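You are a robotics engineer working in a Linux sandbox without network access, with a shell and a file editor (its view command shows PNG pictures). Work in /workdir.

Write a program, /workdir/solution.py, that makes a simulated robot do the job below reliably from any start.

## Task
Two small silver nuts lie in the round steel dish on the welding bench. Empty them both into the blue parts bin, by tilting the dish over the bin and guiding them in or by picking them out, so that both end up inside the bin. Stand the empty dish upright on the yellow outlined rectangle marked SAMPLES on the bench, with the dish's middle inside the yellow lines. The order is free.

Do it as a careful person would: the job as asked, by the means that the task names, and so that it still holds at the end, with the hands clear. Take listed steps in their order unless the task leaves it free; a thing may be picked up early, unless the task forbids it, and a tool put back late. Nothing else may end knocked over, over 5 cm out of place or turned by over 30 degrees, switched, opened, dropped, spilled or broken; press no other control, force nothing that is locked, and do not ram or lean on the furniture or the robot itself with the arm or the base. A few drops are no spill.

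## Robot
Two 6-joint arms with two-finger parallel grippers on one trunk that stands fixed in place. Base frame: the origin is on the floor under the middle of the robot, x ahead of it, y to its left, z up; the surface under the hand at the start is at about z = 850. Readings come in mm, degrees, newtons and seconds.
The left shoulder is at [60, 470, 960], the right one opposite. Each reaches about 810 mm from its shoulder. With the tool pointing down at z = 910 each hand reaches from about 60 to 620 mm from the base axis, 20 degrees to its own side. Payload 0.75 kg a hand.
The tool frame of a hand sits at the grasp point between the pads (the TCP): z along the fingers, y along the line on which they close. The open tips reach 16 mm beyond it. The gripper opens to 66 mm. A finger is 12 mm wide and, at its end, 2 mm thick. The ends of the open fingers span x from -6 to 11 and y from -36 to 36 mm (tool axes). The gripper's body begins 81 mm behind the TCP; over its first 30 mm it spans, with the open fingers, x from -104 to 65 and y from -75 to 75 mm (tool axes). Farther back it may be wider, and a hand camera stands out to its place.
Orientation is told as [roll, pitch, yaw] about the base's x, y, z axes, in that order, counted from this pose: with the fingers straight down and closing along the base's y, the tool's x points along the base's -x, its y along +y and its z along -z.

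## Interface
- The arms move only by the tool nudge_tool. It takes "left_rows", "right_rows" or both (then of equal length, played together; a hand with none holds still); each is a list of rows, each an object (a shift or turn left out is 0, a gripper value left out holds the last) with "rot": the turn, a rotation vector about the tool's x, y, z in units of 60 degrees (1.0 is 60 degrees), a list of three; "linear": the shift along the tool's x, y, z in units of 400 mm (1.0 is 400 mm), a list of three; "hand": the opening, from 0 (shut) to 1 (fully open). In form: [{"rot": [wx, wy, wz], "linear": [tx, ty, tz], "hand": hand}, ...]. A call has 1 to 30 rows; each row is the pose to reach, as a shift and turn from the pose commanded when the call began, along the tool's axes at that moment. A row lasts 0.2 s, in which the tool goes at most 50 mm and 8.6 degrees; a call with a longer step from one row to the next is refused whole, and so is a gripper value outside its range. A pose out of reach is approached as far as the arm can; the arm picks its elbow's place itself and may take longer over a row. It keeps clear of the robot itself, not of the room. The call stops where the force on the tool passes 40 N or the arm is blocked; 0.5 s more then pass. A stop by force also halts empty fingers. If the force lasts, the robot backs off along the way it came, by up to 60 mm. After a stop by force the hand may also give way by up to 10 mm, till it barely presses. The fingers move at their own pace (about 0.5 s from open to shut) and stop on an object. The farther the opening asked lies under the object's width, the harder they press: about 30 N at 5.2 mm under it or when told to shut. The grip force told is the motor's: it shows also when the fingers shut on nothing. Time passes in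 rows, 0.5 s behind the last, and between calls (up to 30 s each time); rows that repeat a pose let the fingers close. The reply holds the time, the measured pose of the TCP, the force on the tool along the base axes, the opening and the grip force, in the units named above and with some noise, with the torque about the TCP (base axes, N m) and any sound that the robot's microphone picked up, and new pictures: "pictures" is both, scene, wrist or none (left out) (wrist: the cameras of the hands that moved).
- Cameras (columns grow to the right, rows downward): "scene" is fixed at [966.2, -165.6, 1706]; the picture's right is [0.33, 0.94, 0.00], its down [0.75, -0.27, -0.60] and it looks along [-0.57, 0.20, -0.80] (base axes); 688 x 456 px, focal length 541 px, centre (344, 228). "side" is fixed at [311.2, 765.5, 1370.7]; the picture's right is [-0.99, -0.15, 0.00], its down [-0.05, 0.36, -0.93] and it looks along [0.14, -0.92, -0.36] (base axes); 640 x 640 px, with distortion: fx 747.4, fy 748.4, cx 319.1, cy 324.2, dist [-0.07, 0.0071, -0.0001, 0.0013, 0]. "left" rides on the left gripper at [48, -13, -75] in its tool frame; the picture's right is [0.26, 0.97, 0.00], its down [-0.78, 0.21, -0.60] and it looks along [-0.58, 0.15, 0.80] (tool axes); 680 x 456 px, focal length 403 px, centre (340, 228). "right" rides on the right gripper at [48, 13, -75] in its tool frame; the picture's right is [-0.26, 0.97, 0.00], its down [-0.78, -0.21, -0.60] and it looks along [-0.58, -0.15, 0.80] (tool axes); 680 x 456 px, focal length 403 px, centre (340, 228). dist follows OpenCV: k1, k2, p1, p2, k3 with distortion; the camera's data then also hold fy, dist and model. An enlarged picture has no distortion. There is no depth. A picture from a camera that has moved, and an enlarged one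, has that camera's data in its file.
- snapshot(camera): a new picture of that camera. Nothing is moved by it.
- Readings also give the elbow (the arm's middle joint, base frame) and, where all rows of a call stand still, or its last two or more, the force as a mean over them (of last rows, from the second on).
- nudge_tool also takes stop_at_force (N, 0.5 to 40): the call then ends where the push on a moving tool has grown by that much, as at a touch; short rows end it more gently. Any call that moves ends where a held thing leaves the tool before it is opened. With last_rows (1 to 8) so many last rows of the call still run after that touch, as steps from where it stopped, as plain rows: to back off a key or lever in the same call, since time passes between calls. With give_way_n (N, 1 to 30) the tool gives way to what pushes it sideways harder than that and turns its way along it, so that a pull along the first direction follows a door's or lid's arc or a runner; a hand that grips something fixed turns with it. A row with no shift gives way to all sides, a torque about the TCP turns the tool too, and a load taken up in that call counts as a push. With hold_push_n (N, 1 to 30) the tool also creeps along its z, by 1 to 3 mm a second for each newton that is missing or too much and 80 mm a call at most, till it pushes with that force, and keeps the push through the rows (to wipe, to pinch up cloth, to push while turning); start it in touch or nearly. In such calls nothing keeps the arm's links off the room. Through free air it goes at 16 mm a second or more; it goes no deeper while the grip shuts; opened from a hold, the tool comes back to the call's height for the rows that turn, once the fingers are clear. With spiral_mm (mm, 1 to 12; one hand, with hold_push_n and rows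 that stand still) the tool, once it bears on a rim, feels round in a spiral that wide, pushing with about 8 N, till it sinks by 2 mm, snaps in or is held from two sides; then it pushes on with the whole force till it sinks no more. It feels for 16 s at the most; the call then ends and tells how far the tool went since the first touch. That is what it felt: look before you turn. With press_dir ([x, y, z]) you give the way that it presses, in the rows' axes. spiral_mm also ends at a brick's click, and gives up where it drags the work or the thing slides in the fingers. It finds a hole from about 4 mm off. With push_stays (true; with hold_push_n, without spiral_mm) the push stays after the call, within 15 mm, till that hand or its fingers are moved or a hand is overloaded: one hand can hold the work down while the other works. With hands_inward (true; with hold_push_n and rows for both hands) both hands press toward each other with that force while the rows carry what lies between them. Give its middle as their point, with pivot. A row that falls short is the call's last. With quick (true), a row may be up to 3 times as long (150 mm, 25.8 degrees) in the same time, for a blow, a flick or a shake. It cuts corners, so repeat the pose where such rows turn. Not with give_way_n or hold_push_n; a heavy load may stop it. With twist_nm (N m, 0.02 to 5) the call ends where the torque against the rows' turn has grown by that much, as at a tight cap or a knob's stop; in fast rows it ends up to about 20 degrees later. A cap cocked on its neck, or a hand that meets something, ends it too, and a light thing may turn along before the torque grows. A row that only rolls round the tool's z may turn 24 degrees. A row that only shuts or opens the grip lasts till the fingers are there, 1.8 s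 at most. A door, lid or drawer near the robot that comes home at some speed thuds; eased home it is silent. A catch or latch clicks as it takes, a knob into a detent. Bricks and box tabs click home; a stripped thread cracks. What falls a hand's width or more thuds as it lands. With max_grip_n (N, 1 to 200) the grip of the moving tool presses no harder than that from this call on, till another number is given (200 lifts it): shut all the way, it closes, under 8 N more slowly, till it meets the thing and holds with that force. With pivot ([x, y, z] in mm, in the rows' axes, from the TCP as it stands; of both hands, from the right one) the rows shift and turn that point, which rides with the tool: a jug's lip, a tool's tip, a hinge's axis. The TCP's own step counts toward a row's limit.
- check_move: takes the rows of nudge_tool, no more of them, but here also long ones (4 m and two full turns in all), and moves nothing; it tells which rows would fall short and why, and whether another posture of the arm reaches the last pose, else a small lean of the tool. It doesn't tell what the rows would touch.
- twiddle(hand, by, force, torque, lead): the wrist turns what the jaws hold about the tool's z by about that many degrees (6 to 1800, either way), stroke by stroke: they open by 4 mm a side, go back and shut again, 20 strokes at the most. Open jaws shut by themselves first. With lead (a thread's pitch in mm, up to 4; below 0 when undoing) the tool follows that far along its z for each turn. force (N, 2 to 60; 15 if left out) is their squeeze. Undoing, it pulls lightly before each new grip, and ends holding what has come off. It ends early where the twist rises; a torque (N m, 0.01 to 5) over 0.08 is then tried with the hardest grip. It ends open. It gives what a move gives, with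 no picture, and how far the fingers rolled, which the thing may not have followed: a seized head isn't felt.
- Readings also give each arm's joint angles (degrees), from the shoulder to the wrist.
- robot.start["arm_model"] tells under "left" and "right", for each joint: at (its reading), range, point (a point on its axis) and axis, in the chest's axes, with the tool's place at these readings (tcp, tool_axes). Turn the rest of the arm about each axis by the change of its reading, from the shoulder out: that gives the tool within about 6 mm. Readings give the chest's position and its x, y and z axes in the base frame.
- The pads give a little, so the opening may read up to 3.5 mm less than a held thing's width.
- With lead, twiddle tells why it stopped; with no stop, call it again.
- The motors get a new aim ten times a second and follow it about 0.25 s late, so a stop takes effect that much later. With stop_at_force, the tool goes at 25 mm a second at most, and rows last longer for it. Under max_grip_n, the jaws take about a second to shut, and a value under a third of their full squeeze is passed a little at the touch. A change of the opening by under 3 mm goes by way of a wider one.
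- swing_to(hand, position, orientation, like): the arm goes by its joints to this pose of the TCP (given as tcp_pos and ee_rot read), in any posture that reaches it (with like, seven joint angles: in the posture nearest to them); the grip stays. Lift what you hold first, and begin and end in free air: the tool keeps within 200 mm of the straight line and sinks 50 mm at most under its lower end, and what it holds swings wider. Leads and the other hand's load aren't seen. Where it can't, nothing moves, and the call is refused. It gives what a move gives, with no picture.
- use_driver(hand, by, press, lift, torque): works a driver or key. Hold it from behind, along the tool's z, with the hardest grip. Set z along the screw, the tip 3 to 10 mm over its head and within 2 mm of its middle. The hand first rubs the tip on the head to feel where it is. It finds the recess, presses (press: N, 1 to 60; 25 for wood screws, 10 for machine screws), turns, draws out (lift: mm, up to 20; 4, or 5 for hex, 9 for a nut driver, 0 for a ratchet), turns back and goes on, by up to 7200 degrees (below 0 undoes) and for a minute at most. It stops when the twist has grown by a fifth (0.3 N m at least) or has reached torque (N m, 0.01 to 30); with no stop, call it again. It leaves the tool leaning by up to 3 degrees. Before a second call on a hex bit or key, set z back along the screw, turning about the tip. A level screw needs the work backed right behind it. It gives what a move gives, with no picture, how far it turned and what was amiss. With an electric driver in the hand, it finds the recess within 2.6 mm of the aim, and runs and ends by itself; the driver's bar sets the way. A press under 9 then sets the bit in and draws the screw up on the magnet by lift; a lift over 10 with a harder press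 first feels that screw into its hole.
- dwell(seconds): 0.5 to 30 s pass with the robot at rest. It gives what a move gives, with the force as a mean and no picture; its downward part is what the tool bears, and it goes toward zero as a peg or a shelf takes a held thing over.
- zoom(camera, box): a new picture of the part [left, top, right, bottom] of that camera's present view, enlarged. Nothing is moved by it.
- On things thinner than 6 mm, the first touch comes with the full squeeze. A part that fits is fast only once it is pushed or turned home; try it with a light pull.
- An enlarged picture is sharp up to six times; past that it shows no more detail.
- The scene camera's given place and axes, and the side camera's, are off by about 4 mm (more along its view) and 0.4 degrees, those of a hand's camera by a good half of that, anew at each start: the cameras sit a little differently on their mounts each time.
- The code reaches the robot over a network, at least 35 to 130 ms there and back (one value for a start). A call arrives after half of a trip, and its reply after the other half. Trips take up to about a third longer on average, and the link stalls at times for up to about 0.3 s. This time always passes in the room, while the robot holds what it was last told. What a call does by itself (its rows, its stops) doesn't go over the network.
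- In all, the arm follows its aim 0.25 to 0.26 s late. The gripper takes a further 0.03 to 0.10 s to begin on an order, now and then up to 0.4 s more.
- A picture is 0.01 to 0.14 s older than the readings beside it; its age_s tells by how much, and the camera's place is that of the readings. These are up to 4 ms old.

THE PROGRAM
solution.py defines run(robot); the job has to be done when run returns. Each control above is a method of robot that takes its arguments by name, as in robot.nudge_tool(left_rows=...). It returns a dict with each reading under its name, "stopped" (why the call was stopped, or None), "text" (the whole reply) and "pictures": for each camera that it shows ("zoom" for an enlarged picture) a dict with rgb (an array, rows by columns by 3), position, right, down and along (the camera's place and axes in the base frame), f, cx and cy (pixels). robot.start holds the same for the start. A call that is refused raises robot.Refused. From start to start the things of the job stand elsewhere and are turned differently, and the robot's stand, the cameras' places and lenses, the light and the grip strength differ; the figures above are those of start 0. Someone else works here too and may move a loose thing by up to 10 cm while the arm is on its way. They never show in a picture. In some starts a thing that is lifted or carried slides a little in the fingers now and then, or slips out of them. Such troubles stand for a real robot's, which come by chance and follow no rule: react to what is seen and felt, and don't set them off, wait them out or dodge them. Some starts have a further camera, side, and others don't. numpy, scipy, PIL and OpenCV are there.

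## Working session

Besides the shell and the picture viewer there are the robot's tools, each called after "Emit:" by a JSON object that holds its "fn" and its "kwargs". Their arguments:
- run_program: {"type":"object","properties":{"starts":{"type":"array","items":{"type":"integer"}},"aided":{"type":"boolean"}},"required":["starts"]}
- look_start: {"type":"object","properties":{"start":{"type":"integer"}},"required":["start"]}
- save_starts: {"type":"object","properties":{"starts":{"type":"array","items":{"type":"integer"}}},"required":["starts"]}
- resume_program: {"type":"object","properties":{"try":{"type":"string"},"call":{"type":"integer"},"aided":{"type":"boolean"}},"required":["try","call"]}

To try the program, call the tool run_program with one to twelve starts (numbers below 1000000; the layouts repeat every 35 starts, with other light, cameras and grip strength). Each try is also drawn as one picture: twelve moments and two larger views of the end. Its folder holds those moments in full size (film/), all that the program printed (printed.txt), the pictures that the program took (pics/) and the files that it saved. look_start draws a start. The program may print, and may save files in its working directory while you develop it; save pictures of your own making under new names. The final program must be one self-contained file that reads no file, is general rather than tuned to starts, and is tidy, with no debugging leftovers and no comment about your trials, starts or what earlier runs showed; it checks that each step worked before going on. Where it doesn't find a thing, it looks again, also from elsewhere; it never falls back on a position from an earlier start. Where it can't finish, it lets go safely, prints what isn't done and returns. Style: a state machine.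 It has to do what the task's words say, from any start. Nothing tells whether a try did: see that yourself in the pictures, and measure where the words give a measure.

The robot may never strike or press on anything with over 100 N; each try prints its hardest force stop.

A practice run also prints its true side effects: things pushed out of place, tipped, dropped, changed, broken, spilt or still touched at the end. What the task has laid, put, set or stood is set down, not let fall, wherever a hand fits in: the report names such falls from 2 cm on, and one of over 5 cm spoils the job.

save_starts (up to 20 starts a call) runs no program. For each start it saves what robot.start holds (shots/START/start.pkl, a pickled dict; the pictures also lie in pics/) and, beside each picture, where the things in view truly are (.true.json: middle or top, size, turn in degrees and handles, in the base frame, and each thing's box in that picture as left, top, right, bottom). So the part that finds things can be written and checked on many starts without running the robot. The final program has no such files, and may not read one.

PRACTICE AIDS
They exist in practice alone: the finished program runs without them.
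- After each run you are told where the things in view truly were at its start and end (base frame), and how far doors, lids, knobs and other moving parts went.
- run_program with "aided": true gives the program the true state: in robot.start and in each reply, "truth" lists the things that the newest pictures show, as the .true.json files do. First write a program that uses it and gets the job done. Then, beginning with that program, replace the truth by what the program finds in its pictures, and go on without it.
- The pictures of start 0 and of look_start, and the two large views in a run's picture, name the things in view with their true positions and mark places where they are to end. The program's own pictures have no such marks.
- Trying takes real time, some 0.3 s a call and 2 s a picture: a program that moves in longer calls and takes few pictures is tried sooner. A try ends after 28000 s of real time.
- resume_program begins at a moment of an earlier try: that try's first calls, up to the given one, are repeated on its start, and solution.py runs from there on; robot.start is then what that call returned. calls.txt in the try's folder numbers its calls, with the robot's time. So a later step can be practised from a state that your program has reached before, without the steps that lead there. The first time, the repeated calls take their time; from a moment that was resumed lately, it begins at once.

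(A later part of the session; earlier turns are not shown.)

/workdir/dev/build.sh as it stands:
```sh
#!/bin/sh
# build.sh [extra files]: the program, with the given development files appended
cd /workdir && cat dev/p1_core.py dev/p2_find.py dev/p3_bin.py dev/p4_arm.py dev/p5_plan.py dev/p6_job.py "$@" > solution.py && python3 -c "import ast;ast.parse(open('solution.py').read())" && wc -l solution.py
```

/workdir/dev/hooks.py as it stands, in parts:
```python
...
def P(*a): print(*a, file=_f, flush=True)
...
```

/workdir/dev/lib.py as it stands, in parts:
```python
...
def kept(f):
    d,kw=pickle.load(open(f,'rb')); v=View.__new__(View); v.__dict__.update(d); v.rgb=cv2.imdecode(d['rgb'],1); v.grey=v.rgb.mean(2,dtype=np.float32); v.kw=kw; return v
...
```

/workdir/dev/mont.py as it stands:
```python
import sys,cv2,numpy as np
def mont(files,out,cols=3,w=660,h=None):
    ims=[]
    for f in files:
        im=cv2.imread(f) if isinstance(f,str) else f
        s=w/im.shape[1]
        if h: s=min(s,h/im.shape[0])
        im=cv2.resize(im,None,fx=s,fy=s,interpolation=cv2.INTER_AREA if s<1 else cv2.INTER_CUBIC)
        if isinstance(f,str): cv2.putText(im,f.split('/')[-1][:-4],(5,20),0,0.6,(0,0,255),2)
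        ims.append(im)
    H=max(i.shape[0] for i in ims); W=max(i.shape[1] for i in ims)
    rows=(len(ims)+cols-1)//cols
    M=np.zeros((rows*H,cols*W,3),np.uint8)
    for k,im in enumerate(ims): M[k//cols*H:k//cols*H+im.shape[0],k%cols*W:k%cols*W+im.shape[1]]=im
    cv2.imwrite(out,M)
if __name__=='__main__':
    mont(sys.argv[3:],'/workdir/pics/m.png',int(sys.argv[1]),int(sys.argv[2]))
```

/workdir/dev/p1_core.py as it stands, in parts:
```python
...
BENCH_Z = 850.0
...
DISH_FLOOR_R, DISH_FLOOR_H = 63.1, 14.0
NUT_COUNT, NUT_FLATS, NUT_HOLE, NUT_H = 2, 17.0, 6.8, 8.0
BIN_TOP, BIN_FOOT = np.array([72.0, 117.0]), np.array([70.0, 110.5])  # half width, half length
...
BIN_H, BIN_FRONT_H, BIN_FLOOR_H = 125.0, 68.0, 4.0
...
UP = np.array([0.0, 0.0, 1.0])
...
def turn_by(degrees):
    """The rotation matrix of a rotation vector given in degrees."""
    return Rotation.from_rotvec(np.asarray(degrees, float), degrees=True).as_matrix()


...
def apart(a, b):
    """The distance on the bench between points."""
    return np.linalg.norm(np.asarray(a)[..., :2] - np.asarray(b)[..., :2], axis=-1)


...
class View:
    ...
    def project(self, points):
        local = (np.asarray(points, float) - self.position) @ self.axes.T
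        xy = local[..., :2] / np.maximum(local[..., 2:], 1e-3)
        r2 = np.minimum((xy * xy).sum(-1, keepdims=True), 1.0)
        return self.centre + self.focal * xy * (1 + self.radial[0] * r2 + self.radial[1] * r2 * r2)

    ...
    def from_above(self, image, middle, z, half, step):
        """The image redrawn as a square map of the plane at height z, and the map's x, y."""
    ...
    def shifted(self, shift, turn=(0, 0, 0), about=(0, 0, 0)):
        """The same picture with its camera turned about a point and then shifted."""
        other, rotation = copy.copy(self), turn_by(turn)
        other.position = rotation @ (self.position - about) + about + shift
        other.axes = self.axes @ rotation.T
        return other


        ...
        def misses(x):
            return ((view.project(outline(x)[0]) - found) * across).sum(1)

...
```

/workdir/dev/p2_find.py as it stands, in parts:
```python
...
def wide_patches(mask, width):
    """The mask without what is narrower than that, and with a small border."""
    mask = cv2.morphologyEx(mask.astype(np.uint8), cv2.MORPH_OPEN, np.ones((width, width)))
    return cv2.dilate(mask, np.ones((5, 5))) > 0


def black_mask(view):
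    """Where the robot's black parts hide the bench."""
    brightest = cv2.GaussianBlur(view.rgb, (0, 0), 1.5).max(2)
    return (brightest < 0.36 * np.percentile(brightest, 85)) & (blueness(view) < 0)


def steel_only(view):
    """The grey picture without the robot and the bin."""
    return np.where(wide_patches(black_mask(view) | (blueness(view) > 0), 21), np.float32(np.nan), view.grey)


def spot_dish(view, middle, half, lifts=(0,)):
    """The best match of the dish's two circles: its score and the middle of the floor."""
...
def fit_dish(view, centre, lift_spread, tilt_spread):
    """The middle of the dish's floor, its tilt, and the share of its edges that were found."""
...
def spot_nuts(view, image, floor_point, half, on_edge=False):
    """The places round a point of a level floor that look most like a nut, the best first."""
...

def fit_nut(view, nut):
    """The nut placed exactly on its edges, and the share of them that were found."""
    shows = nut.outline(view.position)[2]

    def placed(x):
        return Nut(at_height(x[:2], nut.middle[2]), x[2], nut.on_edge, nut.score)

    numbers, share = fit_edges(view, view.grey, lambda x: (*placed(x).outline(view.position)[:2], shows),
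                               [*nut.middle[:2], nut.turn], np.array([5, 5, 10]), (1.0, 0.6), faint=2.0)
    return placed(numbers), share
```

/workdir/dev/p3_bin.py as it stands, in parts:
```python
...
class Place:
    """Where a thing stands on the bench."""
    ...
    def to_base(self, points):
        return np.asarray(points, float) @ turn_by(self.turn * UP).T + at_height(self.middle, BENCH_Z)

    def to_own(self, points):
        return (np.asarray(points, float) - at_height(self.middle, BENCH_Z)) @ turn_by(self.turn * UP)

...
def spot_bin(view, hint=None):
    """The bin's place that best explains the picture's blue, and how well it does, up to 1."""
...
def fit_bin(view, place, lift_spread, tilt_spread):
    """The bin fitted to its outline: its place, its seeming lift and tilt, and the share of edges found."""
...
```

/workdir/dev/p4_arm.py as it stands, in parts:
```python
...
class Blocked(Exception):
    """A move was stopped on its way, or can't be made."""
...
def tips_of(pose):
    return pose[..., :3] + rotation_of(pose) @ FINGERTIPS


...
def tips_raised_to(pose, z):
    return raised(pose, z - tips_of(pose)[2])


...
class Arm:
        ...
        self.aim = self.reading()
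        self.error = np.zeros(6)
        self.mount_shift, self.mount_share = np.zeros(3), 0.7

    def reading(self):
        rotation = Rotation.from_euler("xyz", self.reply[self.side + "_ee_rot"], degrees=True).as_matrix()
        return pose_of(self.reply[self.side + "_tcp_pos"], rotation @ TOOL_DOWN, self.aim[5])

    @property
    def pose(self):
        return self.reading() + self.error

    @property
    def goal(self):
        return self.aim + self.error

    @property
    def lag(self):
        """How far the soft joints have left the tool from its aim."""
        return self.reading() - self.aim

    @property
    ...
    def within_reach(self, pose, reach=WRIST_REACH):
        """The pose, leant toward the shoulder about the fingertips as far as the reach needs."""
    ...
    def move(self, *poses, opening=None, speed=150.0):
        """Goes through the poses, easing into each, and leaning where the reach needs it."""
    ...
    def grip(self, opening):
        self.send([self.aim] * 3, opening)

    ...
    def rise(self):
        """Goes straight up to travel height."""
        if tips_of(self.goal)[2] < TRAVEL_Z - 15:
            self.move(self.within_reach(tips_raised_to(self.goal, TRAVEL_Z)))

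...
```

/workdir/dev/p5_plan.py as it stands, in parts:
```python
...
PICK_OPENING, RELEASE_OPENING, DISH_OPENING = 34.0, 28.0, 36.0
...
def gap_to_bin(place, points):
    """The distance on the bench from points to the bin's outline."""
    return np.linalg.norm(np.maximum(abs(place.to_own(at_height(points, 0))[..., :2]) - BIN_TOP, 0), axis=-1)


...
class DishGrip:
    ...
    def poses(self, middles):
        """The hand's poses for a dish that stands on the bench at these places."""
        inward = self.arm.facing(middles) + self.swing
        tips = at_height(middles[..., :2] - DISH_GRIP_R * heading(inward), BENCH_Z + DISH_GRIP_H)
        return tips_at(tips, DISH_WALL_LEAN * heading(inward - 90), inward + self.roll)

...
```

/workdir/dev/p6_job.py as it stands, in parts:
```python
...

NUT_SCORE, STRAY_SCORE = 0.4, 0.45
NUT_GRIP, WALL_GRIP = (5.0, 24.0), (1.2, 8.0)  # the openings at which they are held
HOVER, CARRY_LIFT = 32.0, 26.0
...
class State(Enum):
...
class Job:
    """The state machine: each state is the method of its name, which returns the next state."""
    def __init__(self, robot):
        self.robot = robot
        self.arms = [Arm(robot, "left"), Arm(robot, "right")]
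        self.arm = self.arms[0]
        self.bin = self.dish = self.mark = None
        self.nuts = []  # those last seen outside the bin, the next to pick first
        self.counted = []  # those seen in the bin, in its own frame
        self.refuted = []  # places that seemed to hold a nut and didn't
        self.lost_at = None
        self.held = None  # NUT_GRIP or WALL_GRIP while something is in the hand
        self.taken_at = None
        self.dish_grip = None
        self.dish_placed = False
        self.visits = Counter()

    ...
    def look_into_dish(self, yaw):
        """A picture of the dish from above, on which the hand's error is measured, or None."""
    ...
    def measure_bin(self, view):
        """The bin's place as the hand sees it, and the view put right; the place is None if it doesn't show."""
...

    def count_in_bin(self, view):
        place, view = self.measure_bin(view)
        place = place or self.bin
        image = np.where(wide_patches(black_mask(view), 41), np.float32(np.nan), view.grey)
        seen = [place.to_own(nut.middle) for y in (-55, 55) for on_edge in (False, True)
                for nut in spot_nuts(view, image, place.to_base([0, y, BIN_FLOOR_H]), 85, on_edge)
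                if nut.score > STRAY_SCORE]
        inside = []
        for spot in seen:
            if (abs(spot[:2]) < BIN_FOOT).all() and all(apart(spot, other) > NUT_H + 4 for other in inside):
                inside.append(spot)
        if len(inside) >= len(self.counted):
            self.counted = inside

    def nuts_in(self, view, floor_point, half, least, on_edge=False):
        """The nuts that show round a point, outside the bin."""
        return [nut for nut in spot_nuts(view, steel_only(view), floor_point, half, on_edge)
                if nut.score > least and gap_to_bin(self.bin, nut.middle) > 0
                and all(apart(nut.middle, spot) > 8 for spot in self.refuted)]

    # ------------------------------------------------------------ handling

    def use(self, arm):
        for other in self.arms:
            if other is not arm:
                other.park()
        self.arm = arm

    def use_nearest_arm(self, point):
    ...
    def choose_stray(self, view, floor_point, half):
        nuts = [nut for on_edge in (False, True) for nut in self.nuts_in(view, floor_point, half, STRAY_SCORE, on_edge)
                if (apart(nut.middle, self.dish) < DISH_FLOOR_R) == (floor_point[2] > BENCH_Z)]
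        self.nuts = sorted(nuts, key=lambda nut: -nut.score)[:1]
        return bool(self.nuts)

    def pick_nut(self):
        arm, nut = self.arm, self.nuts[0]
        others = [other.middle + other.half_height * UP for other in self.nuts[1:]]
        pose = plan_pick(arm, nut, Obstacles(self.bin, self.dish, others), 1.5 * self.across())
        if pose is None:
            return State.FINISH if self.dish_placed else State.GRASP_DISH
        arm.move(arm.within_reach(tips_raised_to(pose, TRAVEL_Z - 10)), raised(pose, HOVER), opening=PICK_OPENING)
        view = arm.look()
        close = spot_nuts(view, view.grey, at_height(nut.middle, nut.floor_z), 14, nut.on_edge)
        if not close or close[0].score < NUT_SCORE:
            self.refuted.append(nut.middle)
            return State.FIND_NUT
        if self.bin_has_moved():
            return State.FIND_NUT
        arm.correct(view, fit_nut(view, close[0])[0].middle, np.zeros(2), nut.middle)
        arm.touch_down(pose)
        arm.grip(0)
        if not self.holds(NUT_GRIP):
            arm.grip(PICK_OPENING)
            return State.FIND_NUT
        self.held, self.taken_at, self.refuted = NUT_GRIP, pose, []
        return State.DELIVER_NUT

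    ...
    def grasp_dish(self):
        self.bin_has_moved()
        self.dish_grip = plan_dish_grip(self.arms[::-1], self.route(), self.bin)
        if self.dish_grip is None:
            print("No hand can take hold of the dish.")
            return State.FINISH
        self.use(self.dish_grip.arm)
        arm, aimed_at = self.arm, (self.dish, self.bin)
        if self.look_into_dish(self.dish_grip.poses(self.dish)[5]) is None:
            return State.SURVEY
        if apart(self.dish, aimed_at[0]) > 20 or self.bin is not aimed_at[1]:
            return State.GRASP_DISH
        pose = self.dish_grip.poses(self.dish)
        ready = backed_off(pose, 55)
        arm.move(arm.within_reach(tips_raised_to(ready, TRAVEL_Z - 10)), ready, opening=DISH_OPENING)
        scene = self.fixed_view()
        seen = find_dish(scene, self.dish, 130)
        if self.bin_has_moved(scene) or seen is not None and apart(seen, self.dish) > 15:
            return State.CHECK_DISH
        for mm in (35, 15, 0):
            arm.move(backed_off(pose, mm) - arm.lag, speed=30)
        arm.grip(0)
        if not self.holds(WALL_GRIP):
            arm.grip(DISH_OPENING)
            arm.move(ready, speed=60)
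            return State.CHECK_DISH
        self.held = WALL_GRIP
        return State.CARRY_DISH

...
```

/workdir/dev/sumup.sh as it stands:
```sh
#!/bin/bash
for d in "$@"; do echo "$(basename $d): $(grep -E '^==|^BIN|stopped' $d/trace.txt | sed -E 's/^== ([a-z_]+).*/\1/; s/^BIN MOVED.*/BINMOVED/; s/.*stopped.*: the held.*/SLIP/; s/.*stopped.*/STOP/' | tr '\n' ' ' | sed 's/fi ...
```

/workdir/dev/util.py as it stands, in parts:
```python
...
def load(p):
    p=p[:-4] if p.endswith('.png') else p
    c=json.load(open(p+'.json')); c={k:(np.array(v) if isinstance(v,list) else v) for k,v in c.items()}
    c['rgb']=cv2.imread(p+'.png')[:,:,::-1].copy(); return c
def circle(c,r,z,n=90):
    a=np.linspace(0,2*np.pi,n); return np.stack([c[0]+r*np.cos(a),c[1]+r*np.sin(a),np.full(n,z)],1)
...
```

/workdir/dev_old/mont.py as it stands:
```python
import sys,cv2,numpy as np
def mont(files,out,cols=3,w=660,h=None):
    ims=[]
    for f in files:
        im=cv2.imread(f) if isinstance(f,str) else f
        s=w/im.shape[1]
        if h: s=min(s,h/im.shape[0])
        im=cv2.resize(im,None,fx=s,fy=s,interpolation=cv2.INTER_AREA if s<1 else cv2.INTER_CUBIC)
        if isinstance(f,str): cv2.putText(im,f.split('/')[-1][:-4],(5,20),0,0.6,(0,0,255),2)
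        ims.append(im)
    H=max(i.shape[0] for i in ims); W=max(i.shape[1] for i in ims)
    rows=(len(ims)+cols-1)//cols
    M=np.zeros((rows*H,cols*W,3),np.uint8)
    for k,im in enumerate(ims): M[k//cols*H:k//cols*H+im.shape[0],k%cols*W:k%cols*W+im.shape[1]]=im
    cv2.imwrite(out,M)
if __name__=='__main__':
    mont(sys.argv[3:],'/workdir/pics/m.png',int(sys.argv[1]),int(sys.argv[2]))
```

```bash
cd /workdir; cp -r dev dev_ctx2; python3 - <<'E'
import re
p='dev/p6_job.py'; s=open(p).read()
s=s.replace('''NUT_SCORE, STRAY_SCORE = 0.4, 0.45
''','''NUT_SCORE, ON_EDGE_SCORE = 0.41, 0.48  # the least match of a nut that lies flat, and of one on edge
''')
s=s.replace('''        self.refuted = []  # places''','''        self.picks = 0
        self.refuted = []  # places''')
old=s[s.index('    def count_in_bin'):s.index('    # ------------------------------------------------------------ handling')]
new='''    def count_in_bin(self, view):
        place, view = self.measure_bin(view)
        place = place or self.bin
        image = np.where(wide_patches(black_mask(view), 41), np.float32(np.nan), view.grey)
        nuts = [nut for y in (-55, 55) for nut in find_nuts(view, image, place.to_base([0, y, BIN_FLOOR_H]), 85)]
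        inside = []
        for spot in [place.to_own(nut.middle) for nut in nuts]:
            if (abs(spot[:2]) < BIN_FOOT).all() and all(apart(spot, other) > NUT_H + 4 for other in inside):
                inside.append(spot)
        if len(inside) >= len(self.counted):
            self.counted = inside[:self.picks]

    def loose_nuts(self, view, floor_point, half):
        """The nuts that show round a point of the dish's floor or of the bench, outside the bin."""
        in_dish = floor_point[2] > BENCH_Z
        return [nut for nut in find_nuts(view, steel_only(view), floor_point, half)
                if gap_to_bin(self.bin, nut.middle) > 0 and (apart(nut.middle, self.dish) < DISH_FLOOR_R) == in_dish
                and all(apart(nut.middle, spot) > 8 for spot in self.refuted)]

'''
s=s.replace(old,new)
open(p,'w').write(s)
E
grep -n "nuts_in\|choose_stray\|STRAY\|NUT_SCORE" dev/p6_job.py; cat dev/t_count.py dev/lib.py; grep -h "spot_nuts" runs/008_start5[0-3]/trace.txt | cut -c1-170 | head -30
```

```text
5:NUT_SCORE, ON_EDGE_SCORE = 0.41, 0.48  # the least match of a nut that lies flat, and of one on edge
203:        self.nuts = self.nuts_in(view, self.dish, DISH_FLOOR_R - 5, NUT_SCORE)
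218:            if view and self.choose_stray(view, self.dish, DISH_FLOOR_R):
228:                if view and self.choose_stray(view, point, 110):
232:    def choose_stray(self, view, floor_point, half):
233:        nuts = [nut for on_edge in (False, True) for nut in self.nuts_in(view, floor_point, half, STRAY_SCORE, on_edge)
247:        if not close or close[0].score < NUT_SCORE:
from lib import *
exec(open('/workdir/dev/p4_arm.py').read())
def count(v,place,mode):
    g=v.grey
    if mode:
        g=g-cv2.medianBlur(g.astype(np.uint8),61)
    image=np.where(wide_patches(black_mask(v),41),np.float32(np.nan),g)
    seen=[n for y in (-55,55) for e in (False,True) for n in spot_nuts(v,image,place.to_base([0,y,BIN_FLOOR_H]),85,e) if (abs(place.to_own(n.middle)[:2])<BIN_FOOT).all()]
    seen.sort(key=lambda n:-n.score); out=[]
    for n in seen:
        if all(apart(n.middle,o.middle)>12 for o in out): out.append(n)
    return out[:3]
for d in sys.argv[1:]:
    row=[]
    for f in sorted(glob.glob(d+'/v*left_check_bin*')+glob.glob(d+'/v*left_search*')):
        v=kept(f); pl=Place(*v.kw['bin'])
        row.append(' / '.join(' '.join('E'*n.on_edge+'%d'%(100*n.score) for n in count(v,pl,m)) for m in (0,1)))
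    print(d[-2:],'  ||  '.join(row),flush=True)
import sys,pickle,time,json,glob
for _n in ('p1_core','p2_find','p3_bin'): exec(open(f'/workdir/dev/{_n}.py').read())
np.set_printoptions(precision=1,suppress=True,linewidth=200)
from mont import mont
def true_of(s):
    T={}
    for f in glob.glob(f'/workdir/shots/{s}/pics/*.true.json'):
        for t in json.load(open(f))['things']: T[t['name'].split()[-1]]=np.array(t.get('centre',t.get('top')))
    return T
def kept(f):
    d,kw=pickle.load(open(f,'rb')); v=View.__new__(View); v.__dict__.update(d); v.rgb=cv2.imdecode(d['rgb'],1); v.grey=v.rgb.mean(2,dtype=np.float32); v.kw=kw; return v
def dots(im,v,P,col=(0,0,255)):
    for q in v.project(P): cv2.circle(im,tuple(np.clip(np.rint(q*16),-1e6,1e6).astype(int)),16,col,-1,cv2.LINE_AA,4)
    spot_nuts Nut([400.3  27.  868. ] 0 0.79) Nut([402.1  72.9 868. ] 0 0.69) Nut([437.2  95.  868. ] 40 0.25)
    spot_nuts Nut([403.6  28.1 868. ] 0 0.58) Nut([386.5  28.5 868. ] 0 0.05)
    spot_nuts Nut([567.  97. 858.] 30 0.84) Nut([636.8 -26.7 858. ] 30 0.20) Nut([602.1  15.6 858. ] 40 0.17)
    spot_nuts Nut([527.4  -1.5 862.5] 20 EDGE 0.38) Nut([568.8  97.9 862.5] 60 EDGE 0.35) Nut([542.7  -2.4 862.5] 20 EDGE 0.26)
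    spot_nuts Nut([566.6  95.3 858. ] 30 0.88) Nut([550.8 130.9 858. ] 30 0.16) Nut([540.  112.9 858. ] 30 0.13)
    spot_nuts Nut([546.8 126.4 862.5] 90 EDGE 0.29) Nut([564.8  94.  862.5] 120 EDGE 0.29) Nut([547.2 145.3 862.5] 20 EDGE 0.28)
    spot_nuts Nut([402.1  72.8 868. ] 0 0.75) Nut([395.8   2.1 868. ] 0 0.26) Nut([378.2   5.3 868. ] 40 0.25)
    spot_nuts Nut([404.5  73.8 868. ] 50 0.66) Nut([388.3  73.8 868. ] 50 0.09) Nut([395.9  60.3 868. ] 0 0.07)
    spot_nuts Nut([566.6  93.5 858. ] 30 0.87) Nut([640.9 -12.3 858. ] 40 0.22) Nut([637.7   9.3 858. ] 20 0.18)
    spot_nuts Nut([568.4  95.3 862.5] 40 EDGE 0.37) Nut([547.7  18.3 862.5] 160 EDGE 0.31) Nut([639.1  -6.4 862.5] 0 EDGE 0.31)
    spot_nuts Nut([566.5  91.7 858. ] 30 0.91) Nut([565.6 124.1 858. ] 40 0.39) Nut([566.1 192.1 858. ] 10 0.16)
    spot_nuts Nut([567.4 122.8 862.5] 20 EDGE 0.68) Nut([561.6 136.7 862.5] 20 EDGE 0.31) Nut([558.9 202.9 862.5] 20 EDGE 0.28)
    spot_nuts Nut([408.8  80.  868. ] 0 0.71) Nut([409.2 126.4 868. ] 0 0.64) Nut([420.  161.5 868. ] 20 0.22)
    spot_nuts Nut([409.8  82.9 868. ] 0 0.72) Nut([395.   80.6 868. ] 10 0.16) Nut([418.4  70.3 868. ] 40 0.11)
    spot_nuts Nut([646.1 225.2 858. ] 20 0.35) Nut([561.5 182.5 858. ] 30 0.22) Nut([638.  242.3 858. ] 10 0.15)
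    spot_nuts Nut([618.2 322.4 862.5] 100 EDGE 0.36) Nut([587.1 322.4 862.5] 100 EDGE 0.34) Nut([561.  321.5 862.5] 100 EDGE 0.34)
    spot_nuts Nut([561.6 184.6 858. ] 30 0.22) Nut([662.4 117.1 858. ] 30 0.16) Nut([663.3 154.  858. ] 20 0.14)
    spot_nuts Nut([657.9 119.3 862.5] 0 EDGE 0.28) Nut([643.5 114.8 862.5] 90 EDGE 0.27) Nut([657.4 183.7 862.5] 0 EDGE 0.27)
    spot_nuts Nut([559.9 183.7 858. ] 30 0.85) Nut([545.5 192.3 858. ] 30 0.21) Nut([576.1 195.4 858. ] 0 0.19)
    spot_nuts Nut([658.5 188.7 862.5] 0 EDGE 0.37) Nut([558.6 187.3 862.5] 150 EDGE 0.34) Nut([574.3 189.1 862.5] 0 EDGE 0.26)
    spot_nuts Nut([645.8  52.1 858. ] 20 0.17) Nut([664.2  72.8 858. ] 50 0.14) Nut([527.  35. 858.] 50 0.14)
    spot_nuts Nut([657.  116.9 862.5] 160 EDGE 0.37) Nut([656.1 142.1 862.5] 160 EDGE 0.35) Nut([657.5  99.4 862.5] 160 EDGE 0.35)
    spot_nuts Nut([402.1 126.1 868. ] 0 0.68) Nut([444.9 113.9 868. ] 10 0.28) Nut([409.3 162.5 868. ] 20 0.22)
    spot_nuts Nut([403.2 127.6 868. ] 0 0.71) Nut([395.1 114.1 868. ] 0 0.08)
    spot_nuts Nut([629. 208. 858.] 0 0.30) Nut([645.6 227.3 858. ] 30 0.18) Nut([645.6 208.4 858. ] 40 0.16)
    spot_nuts Nut([642.  168.4 862.5] 0 EDGE 0.49) Nut([641.6 193.6 862.5] 0 EDGE 0.45) Nut([641.1 210.2 862.5] 0 EDGE 0.45)
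    spot_nuts Nut([632.5 158.7 858. ] 30 0.10) Nut([648.7 138.5 858. ] 40 0.08) Nut([631.2 143.4 858. ] 10 0.06)
    spot_nuts Nut([632.1 151.1 862.5] 0 EDGE 0.24) Nut([642.9 139.4 862.5] 0 EDGE 0.21) Nut([649.2  91.7 862.5] 20 EDGE 0.09)
    spot_nuts Nut([387.5  34.  868. ] 0 0.75) Nut([388.9  80.3 868. ] 0 0.74) Nut([400.6 115.  868. ] 20 0.28)
    spot_nuts Nut([392.2  35.9 868. ] 0 0.50) Nut([374.6  35.9 868. ] 10 0.11) Nut([383.2  23.3 868. ] 0 0.06)
```

```bash
cd /workdir; for d in runs/00[678]*; do grep -A3 "view .* \(left\|right\)" $d/trace.txt >/dev/null; awk '/^== /{st=$2} st=="pick_nut" && /spot_nuts/{print}' $d/trace.txt | sed -E 's/.*spot_nuts Nut\(\[[^]]*\] [0-9]+ (EDGE )?([0-9.]+)\).*/\2/' ; done | sort | tr '\n' ' '; echo; echo dish; for d in runs/00[678]*; do awk '/^== /{st=$2} st=="find_nut" && /spot_nuts/{print}' $d/trace.txt | grep -oE '0\.[0-9]{2}\)' ; done | sort | uniq -c | tr -s ' ' | tr '\n' ' '
```

```text
0.50 0.54 0.54 0.54 0.55 0.55 0.56 0.56 0.57 0.58 0.59 0.60 0.61 0.66 0.66 0.66 0.67 0.67 0.68 0.68 0.68 0.70 0.70 0.70 0.71 0.71 0.71 0.72 0.72 0.72 0.72 0.73 0.73 0.73 0.74 0.74 0.74 0.76 0.76 0.76 0.76 0.77 0.78 0.79 0.82 
dish
 1 0.18)  1 0.19)  3 0.21)  5 0.22)  6 0.23)  4 0.24)  12 0.25)  8 0.26)  11 0.27)  9 0.28)  3 0.29)  2 0.30)  1 0.31)  2 0.32)  1 0.33)  1 0.35)  1 0.36)  2 0.55)  1 0.56)  4 0.57)  5 0.59)  1 0.60)  4 0.62)  6 0.64)  7 0.65)  5 0.66)  4 0.67)  6 0.68)  5 0.69)  2 0.71)  2 0.72)  3 0.73)  2 0.74)  4 0.75)  1 0.77)  1 0.78)  2 0.79) 
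```

```bash
cd /workdir; python3 - <<'E'
p='dev/p6_job.py'; s=open(p).read()
s=s.replace('''NUT_SCORE, ON_EDGE_SCORE = 0.41, 0.48  # the least match of a nut that lies flat, and of one on edge
''','')
s=s.replace('''and all(apart(nut.middle, spot) > 8 for spot in self.refuted)]''','''and sum(apart(nut.middle, spot) < 8 for spot in self.misses) < 2]''')
s=s.replace('''        self.refuted = []  # places that seemed to hold a nut and didn't''','''        self.misses = []  # places that seemed to hold a nut and gave none''')
s=s.replace('''self.nuts = self.nuts_in(view, self.dish, DISH_FLOOR_R - 5, NUT_SCORE)''','''self.nuts = self.loose_nuts(view, self.dish, DISH_FLOOR_R - 5)''')
old=s[s.index('    def choose_stray'):s.index('    def pick_nut')]
s=s.replace(old,'')
s=s.replace('''            if view and self.choose_stray(view, self.dish, DISH_FLOOR_R):
''','''            self.nuts = self.loose_nuts(view, self.dish, DISH_FLOOR_R) if view else []
            if self.nuts:
''')
s=s.replace('''                if view and self.choose_stray(view, point, 110):
''','''                self.nuts = self.loose_nuts(view, point, 110) if view else []
                if self.nuts:
''')
s=s.replace('''        if not close or close[0].score < NUT_SCORE:
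            self.refuted.append(nut.middle)
''','''        if not close or close[0].score < 0.85 * nut.least_score:
            self.misses.append(nut.middle)
''')
s=s.replace('''            arm.grip(PICK_OPENING)
            return State.FIND_NUT
        self.held, self.taken_at, self.refuted = NUT_GRIP, pose, []
''','''            self.misses.append(nut.middle)
            arm.grip(PICK_OPENING)
            return State.FIND_NUT
        self.held, self.taken_at, self.misses = NUT_GRIP, pose, []
        self.picks += 1
''')
s=s.replace('''        if self.look_into_dish(self.dish_grip.poses(self.dish)[5]) is None:
            return State.SURVEY
''','''        view = self.look_into_dish(self.dish_grip.poses(self.dish)[5])
        if view is None:
            return State.SURVEY
        if len(self.counted) >= NUT_COUNT and self.loose_nuts(view, self.dish, DISH_FLOOR_R - 5):
            del self.counted[NUT_COUNT - 1:]
            return State.FIND_NUT
''')
open(p,'w').write(s)
p='dev/p2_find.py'; s=open(p).read()
s=s.replace('''    @property
    def half_height(self):''','''    @property
    def least_score(self):
        return 0.48 if self.on_edge else 0.41

    @property
    def half_height(self):''')
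s=s.replace('''def fit_nut(view, nut):''','''def find_nuts(view, image, floor_point, half):
    """The nuts round a point of a level floor, flat or on edge, the surest first."""
    candidates = [nut for on_edge in (False, True) for nut in spot_nuts(view, image, floor_point, half, on_edge)]
    nuts = []
    for nut in sorted(candidates, key=lambda nut: nut.least_score - nut.score):
        if nut.score > nut.least_score and all(apart(nut.middle, other.middle) > NUT_H + 4 for other in nuts):
            nuts.append(nut)
    return nuts


def fit_nut(view, nut):''')
open(p,'w').write(s)
E
cat > dev/t_loose.py <<'E'
from lib import *
exec(open('/workdir/dev/p4_arm.py').read())
for d in sys.argv[1:]:
    row=[]
    for f in sorted(glob.glob(d+'/v*left_find_nut*')+glob.glob(d+'/v*t_grasp_dish*')):
        v=kept(f); dish=v.kw['dish']
        s,seen=spot_dish(v,dish,60,range(-12,13,4)); seen,tilt,share=fit_dish(v,seen,10,3)
        hand=v.kw['pose'][:3]; shift=dish-(turn_by([*-tilt,0])@(seen-hand)+hand); v=v.shifted(shift,[*-tilt,0],hand)
        im=steel_only(v)
        a=spot_nuts(v,im,dish,58,False); b=spot_nuts(v,im,dish,58,True)
        row.append(f.split('_')[-2][:1]+' '+' '.join('%d'%(100*n.score) for n in a[:3])+' E'+' '.join('%d'%(100*n.score) for n in b[:3]))
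    print(d[-2:],' | '.join(row),flush=True)
E
cd dev; python3 t_loose.py ../runs/00[78]*
```

```text
40 f 64 64 25 E45 35 32 | f 65 25 24 E36 30 29 | f 72 24 22 E40 32 31 | g 23 23 22 E28 27 27
41 f 68 68 24 E42 38 34 | f 66 25 22 E41 32 27 | g 28 27 27 E31 30 30
42 f 66 65 22 E35 34 27 | f 75 27 26 E32 27 26 | g 24 22 22 E31 30 30
43 f 66 62 27 E41 33 28 | f 59 31 21 E38 35 29 | g 31 29 25 E36 35 34
44 f 76 70 29 E36 35 35 | f 73 24 24 E37 32 30 | g 29 26 25 E34 32 31
45 f 56 56 22 E39 28 27 | f 58 29 24 E38 36 31 | g 29 28 28 E36 35 32 | g 24 23 23 E32 32 29 | g 21 19 18 E34 27 25 | g 25 25 24 E34 34 29
46 f 65 63 27 E37 33 29 | f 61 35 33 E36 32 29 | g 27 25 23 E28 27 26
47 f 78 65 25 E38 36 33 | f 65 30 25 E39 38 30 | g 30 29 28 E35 33 32
48 f 69 64 27 E37 35 30 | f 68 22 21 E38 30 26 | f 26 25 25 E33 28 27 | g 27 27 27 E35 28 28
49 f 69 63 24 E41 34 31 | f 65 26 25 E37 35 29 | g 26 26 26 E36 31 31
50 f 79 69 25 E38 35 34 | f 74 26 25 E38 35 32 | g 30 26 24 E34 30 29
51 f 70 64 21 E38 37 36 | f 67 28 22 E32 31 30 | g 27 27 26 E36 32 31
52 f 74 73 27 E39 38 37 | f 65 28 28 E40 38 30 | g 28 27 27 E30 29 28
53 f 62 58 21 E36 33 33 | f 57 25 18 E33 30 25 | g 28 25 24 E34 28 27
54 f 72 69 25 E40 33 33 | f 68 36 21 E46 38 31 | g 32 29 28 E36 36 35
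55 f 68 66 28 E44 38 37 | f 63 31 25 E44 33 30 | g 27 25 24 E28 27 26
56 f 55 54 18 E42 29 23 | f 58 25 24 E39 31 26 | g 29 26 26 E34 34 34
57 f 58 56 25 E43 35 33 | f 57 29 27 E36 30 29 | g 27 24 24 E31 29 27
58 f 73 65 28 E37 36 35 | f 66 30 27 E35 31 31 | g 23 22 22 E36 22 22 | g 25 23 23 E37 31 30 | g 39 27 27 E34 30 30
59 f 74 73 27 E40 36 31 | f 64 22 22 E39 34 28 | g 28 26 24 E30 29 27
```

```bash
cd /workdir; cat > dev/o_drop.py <<'E'

# ======== practice overlay: a nut is let go on the way
import os, re
_S = int(re.findall(r'start(\d+)', os.getcwd())[-1]) if re.findall(r'start(\d+)', os.getcwd()) else None
P('cwd', os.getcwd())
_dn = Job.deliver_nut; _done = [0]
def dn(j):
    k = (_S if _S is not None else int(j.robot.start['pictures']['scene']['rgb'].sum())) % 6
    if _done[0] == 0 and j.picks == (1 if k % 2 else 2):
        _done[0] = 1; a = j.arm
        off, z = [((0, 0), 930), ((92, 10), 1020), ((60, 10), 1020), ((100, 30), 1020), ((40, -110), 960), ((88, -20), 930)][k]
        a.rise(); p = a.goal.copy()
        if k: p[:2] += j.dish[:2] + off - tips_of(p)[:2]
        a.move(a.within_reach(p))
        if z < 1000: a.move(a.within_reach(tips_raised_to(p, z if k != 5 else 990)))
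        P('DROP', k, tips_of(a.pose)); a.grip(30); a.grip(30)
        raise Blocked('the held thing left the tool')
    return _dn(j)
Job.deliver_nut = dn
E
dev/build.sh dev/hooks.py dev/o_drop.py
```

```text
1308 solution.py
```

Emit:
{"fn": "run_program", "kwargs": {"starts": [0,1,2,3,4,5], "aided": true}}

```text
start 0: the program ran to its end; ended at 227 s after 146 calls; force stops 0; side effects: none; picture: runs/009_start0/film.png
truly, at the start (base frame, mm): M10 nut middle [440.0, 80.0, 868.0], turned -90.0 degrees; parts bin middle [615.0, 117.0, 912.0], turned 1.0 degrees; M10 nut middle [440.0, 35.0, 868.0], turned -90.0 degrees; steel parts dish middle [440.0, 60.0, 871.0], turned -90.0 degrees; yellow marked square top [580.0, -160.0, 850.0], turned -90.0 degrees
truly, at the end (base frame, mm): M10 nut middle [664.0, 57.0, 858.0], turned -48.0 degrees; parts bin middle [615.0, 117.0, 912.0], turned 1.0 degrees; M10 nut middle [631.0, 163.0, 862.0], turned -127.0 degrees; steel parts dish middle [581.0, -157.0, 871.0], turned -116.0 degrees; yellow marked square top [580.0, -160.0, 850.0], turned -90.0 degrees; marker pen middle [625.0, 325.0, 859.0], turned -88.0 degrees
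truly, parts that move: brush start button slides from 0 (shut) to 4 (open) mm: -0 at the start, -0 to -0 on the way, -0 at the end
DELIVER_NUT was interrupted: the held thing left the tool
Done: both nuts are in the bin and the dish stands on the yellow rectangle.

start 1: the program ran to its end; ended at 128 s after 89 calls; force stops 0; side effects: none; picture: runs/009_start1/film.png
truly, at the start (base frame, mm): M10 nut middle [390.0, 30.0, 868.0], turned -90.0 degrees; parts bin middle [570.0, 50.0, 912.0], turned 0.0 degrees; M10 nut middle [390.0, -15.0, 868.0], turned -90.0 degrees; steel parts dish middle [390.0, 10.0, 871.0], turned -90.0 degrees; yellow marked square top [530.0, -210.0, 850.0], turned -90.0 degrees
truly, at the end (base frame, mm): M10 nut middle [627.0, 68.0, 862.0], turned 106.0 degrees; parts bin middle [570.0, 50.0, 912.0], turned 0.0 degrees; M10 nut middle [488.0, 6.0, 854.0], turned 171.0 degrees; steel parts dish middle [525.0, -200.0, 871.0], turned -110.0 degrees; yellow marked square top [530.0, -210.0, 850.0], turned -90.0 degrees; scouring pad middle [660.0, -260.0, 856.0], turned -2.0 degrees
truly, parts that move: brush start button slides from 0 (shut) to 4 (open) mm: -0 at the start, -0 to -0 on the way, -0 at the end
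DELIVER_NUT was interrupted: the held thing left the tool
Done: both nuts are in the bin and the dish stands on the yellow rectangle.

start 2: the program ran to its end; ended at 173 s after 121 calls; force stops 0; side effects: none; picture: runs/009_start2/film.png
truly, at the start (base frame, mm): M10 nut middle [440.0, 130.0, 868.0], turned -90.0 degrees; parts bin middle [620.0, 150.0, 912.0], turned 0.0 degrees; M10 nut middle [440.0, 85.0, 868.0], turned -90.0 degrees; steel parts dish middle [440.0, 110.0, 871.0], turned -90.0 degrees; yellow marked square top [580.0, -110.0, 850.0], turned -90.0 degrees
truly, at the end (base frame, mm): M10 nut middle [634.0, 171.0, 858.0], turned 165.0 degrees; parts bin middle [620.0, 150.0, 912.0], turned 0.0 degrees; M10 nut middle [598.0, 250.0, 862.0], turned -122.0 degrees; steel parts dish middle [586.0, -110.0, 871.0], turned -114.0 degrees; yellow marked square top [580.0, -110.0, 850.0], turned -90.0 degrees; marker pen middle [625.0, 375.0, 859.0], turned -88.0 degrees
DELIVER_NUT was interrupted: the held thing left the tool
Done: both nuts are in the bin and the dish stands on the yellow rectangle.

start 3: the program ran to its end; ended at 206 s after 133 calls; force stops 0; side effects: none; picture: runs/009_start3/film.png
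truly, at the start (base frame, mm): M10 nut middle [440.0, 80.0, 868.0], turned -90.0 degrees; parts bin middle [620.0, 100.0, 912.0], turned 0.0 degrees; M10 nut middle [440.0, 35.0, 868.0], turned -90.0 degrees; steel parts dish middle [440.0, 60.0, 871.0], turned -90.0 degrees; yellow marked square top [580.0, -160.0, 850.0], turned -90.0 degrees
truly, at the end (base frame, mm): M10 nut middle [608.0, 59.0, 858.0], turned -105.0 degrees; parts bin middle [620.0, 100.0, 912.0], turned 0.0 degrees; M10 nut middle [629.0, 157.0, 858.0], turned 164.0 degrees; steel parts dish middle [590.0, -166.0, 871.0], turned -116.0 degrees; yellow marked square top [580.0, -160.0, 850.0], turned -90.0 degrees; marker pen middle [625.0, 325.0, 859.0], turned -88.0 degrees
truly, parts that move: brush start button slides from 0 (shut) to 4 (open) mm: -0 at the start, -0 to -0 on the way, -0 at the end
DELIVER_NUT was interrupted: the held thing left the tool
Done: both nuts are in the bin and the dish stands on the yellow rectangle.

start 4: the program ran to its end; ended at 225 s after 138 calls; force stops 0; side effects: none; picture: runs/009_start4/film.png
truly, at the start (base frame, mm): M10 nut middle [390.0, 130.0, 868.0], turned -90.0 degrees; parts bin middle [570.0, 150.0, 912.0], turned 0.0 degrees; M10 nut middle [390.0, 85.0, 868.0], turned -90.0 degrees; steel parts dish middle [390.0, 110.0, 871.0], turned -90.0 degrees; yellow marked square top [530.0, -110.0, 850.0], turned -90.0 degrees
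truly, at the end (base frame, mm): M10 nut middle [535.0, 179.0, 858.0], turned -58.0 degrees; parts bin middle [570.0, 150.0, 912.0], turned 0.0 degrees; M10 nut middle [569.0, 196.0, 862.0], turned -61.0 degrees; steel parts dish middle [539.0, -115.0, 871.0], turned -122.0 degrees; yellow marked square top [530.0, -110.0, 850.0], turned -90.0 degrees; marker pen middle [575.0, 375.0, 859.0], turned -88.0 degrees
DELIVER_NUT was interrupted: the held thing left the tool
Done: both nuts are in the bin and the dish stands on the yellow rectangle.

start 5: the program ran to its end; ended at 258 s after 152 calls; force stops 0; side effects: none; picture: runs/009_start5/film.png
truly, at the start (base frame, mm): M10 nut middle [390.0, 80.0, 868.0], turned -90.0 degrees; parts bin middle [570.0, 100.0, 912.0], turned 0.0 degrees; M10 nut middle [390.0, 35.0, 868.0], turned -90.0 degrees; steel parts dish middle [390.0, 60.0, 871.0], turned -90.0 degrees; yellow marked square top [530.0, -160.0, 850.0], turned -90.0 degrees
truly, at the end (base frame, mm): M10 nut middle [606.0, 73.0, 862.0], turned 166.0 degrees; parts bin middle [569.0, 8.0, 912.0], turned -3.0 degrees; M10 nut middle [579.0, -23.0, 858.0], turned -103.0 degrees; steel parts dish middle [529.0, -209.0, 871.0], turned -121.0 degrees; yellow marked square top [530.0, -160.0, 850.0], turned -90.0 degrees; marker pen middle [575.0, 325.0, 859.0], turned -88.0 degrees
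DELIVER_NUT was interrupted: the held thing left the tool
Done: both nuts are in the bin and the dish stands on the yellow rectangle.
```

```bash
cd /workdir; dev/sumup.sh runs/009*; grep -nE "^==|DROP|spot_nuts|view|fit_bin" runs/009_start1/trace.txt | sed -n '20,75p' | cut -c1-190
```

```text
009_start0: survey NUT find_nut pick_nut recover survey find_nut search pick_nut deliver_nut check_bin find_nut search DISH finish 
009_start1: survey find_nut pick_nut recover survey NUT find_nut DISH finish 
009_start2: survey NUT find_nut pick_nut recover survey NUT find_nut DISH finish 
009_start3: survey find_nut pick_nut recover survey NUT NUT find_nut search DISH finish 
009_start4: survey NUT find_nut pick_nut recover survey find_nut search pick_nut deliver_nut check_bin find_nut DISH finish 
009_start5: survey find_nut pick_nut recover survey NUT find_nut search pick_nut grasp_dish carry_dish check_dish find_nut search pick_nut deliver_nut check_bin find_nut check_dish finish 
55:== find_nut counted []
57:  view 7 left
58:  view 8 scene
60:    fit_bin Place([567.9  55.7] 360.7) 5.63 [-0.1 -0. ] 0.88
66:    spot_nuts Nut([387.7  27.  868. ] 0 0.65) Nut([437.6  14.8 868. ] 20 0.27) Nut([416.   56.2 868. ] 50 0.25)
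67:    spot_nuts Nut([387.2  31.5 872.5] 20 EDGE 0.42) Nut([392.6  55.3 872.5] 0 EDGE 0.30) Nut([440.3  23.4 872.5] 10 EDGE 0.28)
68:== pick_nut counted []
71:  view 9 left
72:    spot_nuts Nut([390.5  28.  868. ] 0 0.72) Nut([373.9  27.6 868. ] 0 0.12) Nut([386.   13.2 868. ] 20 0.08)
73:  view 10 scene
75:    fit_bin Place([567.7  56.1] 360.7) 6.10 [-0.1 -0. ] 0.92
88:== deliver_nut counted []
90:  view 11 scene
92:    fit_bin Place([567.8  55.8] 360.8) 5.82 [-0.1  0. ] 0.89
95:  view 12 scene
97:    fit_bin Place([568.4  55.1] 361.1) 4.25 [-0.1 -0. ] 0.76
98:  view 13 left
100:    fit_bin Place([570.2  50.5] 360.7) -7.37 [-0.4 -1. ] 0.83
109:== check_bin counted []
112:  view 14 left
114:    fit_bin Place([568.1  58.1] 360.0) -3.33 [ 0.2 -0.8] 0.99
116:    spot_nuts Nut([615.6   6.3 858. ] 20 0.19) Nut([625.9 -60.7 858. ] 30 0.18) Nut([622.3 -40.9 858. ] 0 0.17)
117:    spot_nuts Nut([625.    4.1 862.5] 170 EDGE 0.43) Nut([624.6  55.8 862.5] 0 EDGE 0.37) Nut([635.8  26.6 862.5] 0 EDGE 0.35)
118:    spot_nuts Nut([623.2 142.  858. ] 20 0.42) Nut([623.6  73.6 858. ] 50 0.39) Nut([625.4 159.1 858. ] 30 0.20)
119:    spot_nuts Nut([622.3  78.1 862.5] 20 EDGE 0.51) Nut([623.6 133.9 862.5] 0 EDGE 0.35) Nut([624.1 155.  862.5] 0 EDGE 0.34)
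120:== find_nut counted [array([54.7, 21.9, 12.5]), array([55.6, 85.8,  8. ])]
121:== check_dish counted [array([54.7, 21.9, 12.5]), array([55.6, 85.8,  8. ])]
123:  view 15 scene
126:== grasp_dish counted [array([54.7, 21.9, 12.5]), array([55.6, 85.8,  8. ])]
127:  view 16 scene
129:    fit_bin Place([567.9  55.8] 360.7) 5.61 [-0.1 -0. ] 0.85
133:  view 17 right
134:  view 18 scene
136:    fit_bin Place([567.9  55.7] 360.7) 5.69 [-0.1  0. ] 0.90
142:    spot_nuts Nut([426.9   1.5 868. ] 40 0.31) Nut([418.3  49.2 868. ] 20 0.26) Nut([336.9 -16.9 868. ] 30 0.22)
143:    spot_nuts Nut([335.1  25.4 872.5] 70 EDGE 0.32) Nut([376.9 -48.9 872.5] 60 EDGE 0.30) Nut([429.6  29.9 872.5] 10 EDGE 0.29)
145:  view 19 scene
149:    fit_bin Place([567.9  55.8] 360.7) 5.79 [-0.1  0. ] 0.88
154:== carry_dish counted [array([54.7, 21.9, 12.5]), array([55.6, 85.8,  8. ])]
157:  view 20 scene
159:    fit_bin Place([567.9  55.8] 360.7) 5.74 [-0.1  0. ] 0.86
162:  view 21 scene
164:    fit_bin Place([567.9  55.6] 360.7) 5.51 [-0.1 -0. ] 0.87
166:  view 22 scene
168:    fit_bin Place([567.9  55.7] 360.8) 5.55 [-0.1 -0. ] 0.86
170:  view 23 scene
172:    fit_bin Place([568.   55.8] 360.9) 5.65 [-0.1  0. ] 0.87
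174:  view 24 scene
176:    fit_bin Place([568.   55.9] 360.7) 6.02 [-0.1 -0. ] 0.87
188:== check_dish counted [array([54.7, 21.9, 12.5]), array([55.6, 85.8,  8. ])]
190:  view 25 scene
193:== finish counted [array([54.7, 21.9, 12.5]), array([55.6, 85.8,  8. ])]
```

```bash
cd /workdir; cat > dev/mark.py <<'E'
from lib import *
# mark.py pkl x,y,z ... : picture with circles
v=kept(sys.argv[1]); im=cv2.cvtColor(v.rgb,cv2.COLOR_RGB2BGR)
for a in sys.argv[2:]:
    q=v.project(np.array(eval(a),float)); cv2.circle(im,tuple(np.rint(q).astype(int)),26,(0,0,255),1)
cv2.imwrite('/workdir/pics/m.png',cv2.resize(im,None,fx=1.5,fy=1.5,interpolation=cv2.INTER_CUBIC))
E
cd dev; python3 mark.py ../runs/009_start1/v014*.pkl 623,142,858 622,78,862
```

```text
(no output)
```

View /workdir/pics/m.png

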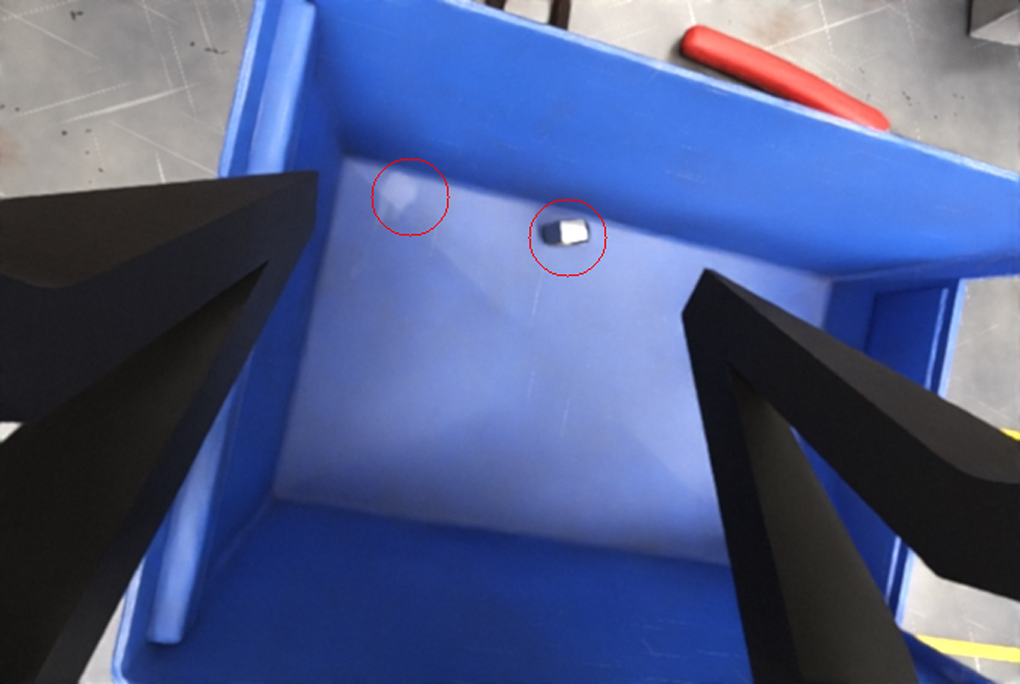

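```bash
cd /workdir/dev; cat > t_cand.py <<'E'
from lib import *
exec(open('/workdir/dev/p4_arm.py').read())
out=[]
for d in sys.argv[2:]:
    for f in sorted(glob.glob(d+'/v*_check_bin*')+glob.glob(d+'/v*t_search*')[:0]+sorted(glob.glob(d+'/v*t_search*'))[:2]):
        v=kept(f); hint=Place(*v.kw['bin'])
        pl,_=spot_bin(v,hint); pl,lift,tilt,share=fit_bin(v,pl,8,3)
        if share>0.6:
            hand=v.kw['pose'][:3]; seen=pl.to_base(BIN_H*UP)+lift*UP
            v=v.shifted(hint.to_base(BIN_H*UP)-(turn_by([*-tilt,0])@(seen-hand)+hand),[*-tilt,0],hand); pl=Place(hint.middle,pl.turn)
        else: pl=hint
        image=np.where(wide_patches(black_mask(v),41),np.float32(np.nan),v.grey)
        c=[n for y in (-55,55) for e in (False,True) for n in spot_nuts(v,image,pl.to_base([0,y,BIN_FLOOR_H]),85,e) if (abs(pl.to_own(n.middle)[:2])<BIN_FOOT).all() and n.score>0.3]
        c.sort(key=lambda n:n.least_score-n.score); keep=[]
        for n in c:
            if all(apart(n.middle,o.middle)>12 for o in keep): keep.append(n)
        for n in keep:
            plan=np.dstack([v.from_above(v.rgb[...,k].astype(np.float32),n.middle,n.middle[2],20,0.5)[0] for k in range(3)])
            out.append((f.split('/')[-2]+'/'+f.split('/')[-1][:4],n.score,n.on_edge,plan,pl.to_own(n.middle)))
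pickle.dump(out,open(sys.argv[1],'wb')); print(len(out))
E
python3 t_cand.py /tmp/c1.pkl ../runs/007* ../runs/009* & python3 t_cand.py /tmp/c2.pkl ../runs/008* ../runs/006*; wait
cat > t_cand2.py <<'E'
from lib import *
C=pickle.load(open('/tmp/c1.pkl','rb'))+pickle.load(open('/tmp/c2.pkl','rb'))
g=np.arange(-20,20.1,.5); R=np.hypot(*np.meshgrid(g,g))
rows=[]
for name,s,e,plan,own in C:
    red,green,blue=plan.transpose(2,0,1)
    b=(blue-red)/(blue+20)
    ring=np.nanpercentile(b[(R>13)&(R<19)],25); inner=np.nanpercentile(b[R<9],25)
    rows.append((inner/max(ring,.01),s,e,plan,inner,ring,name))
rows.sort(key=lambda r:r[0]); pickle.dump(rows,open('/tmp/rows.pkl','wb'))
print(len(rows),np.histogram([r[0] for r in rows],np.arange(-.4,1.5,.1))[0])
sel=[r for r in rows if r[1]>.36 or r[0]<.7]
tiles=[]
for r in sel:
    t=np.nan_to_num(r[3]).astype(np.uint8)[::-1,:,::-1].copy(); t=cv2.resize(t,(72,72))
    cv2.putText(t,'%s%d %d'%('E'*r[2],100*r[1],100*r[0]),(1,10),0,.36,(0,255,255),1); tiles.append(t)
while len(tiles)%18: tiles.append(tiles[0]*0)
cv2.imwrite('/workdir/pics/m.png',np.vstack([np.hstack(tiles[i:i+18]) for i in range(0,len(tiles),18)])); print(len(sel))
E
python3 t_cand2.py
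```

```text
93
159
252 [ 3  3  3 18 24  0  4  2  2  3  2 11 24 28 33  8 12  7]
129
```

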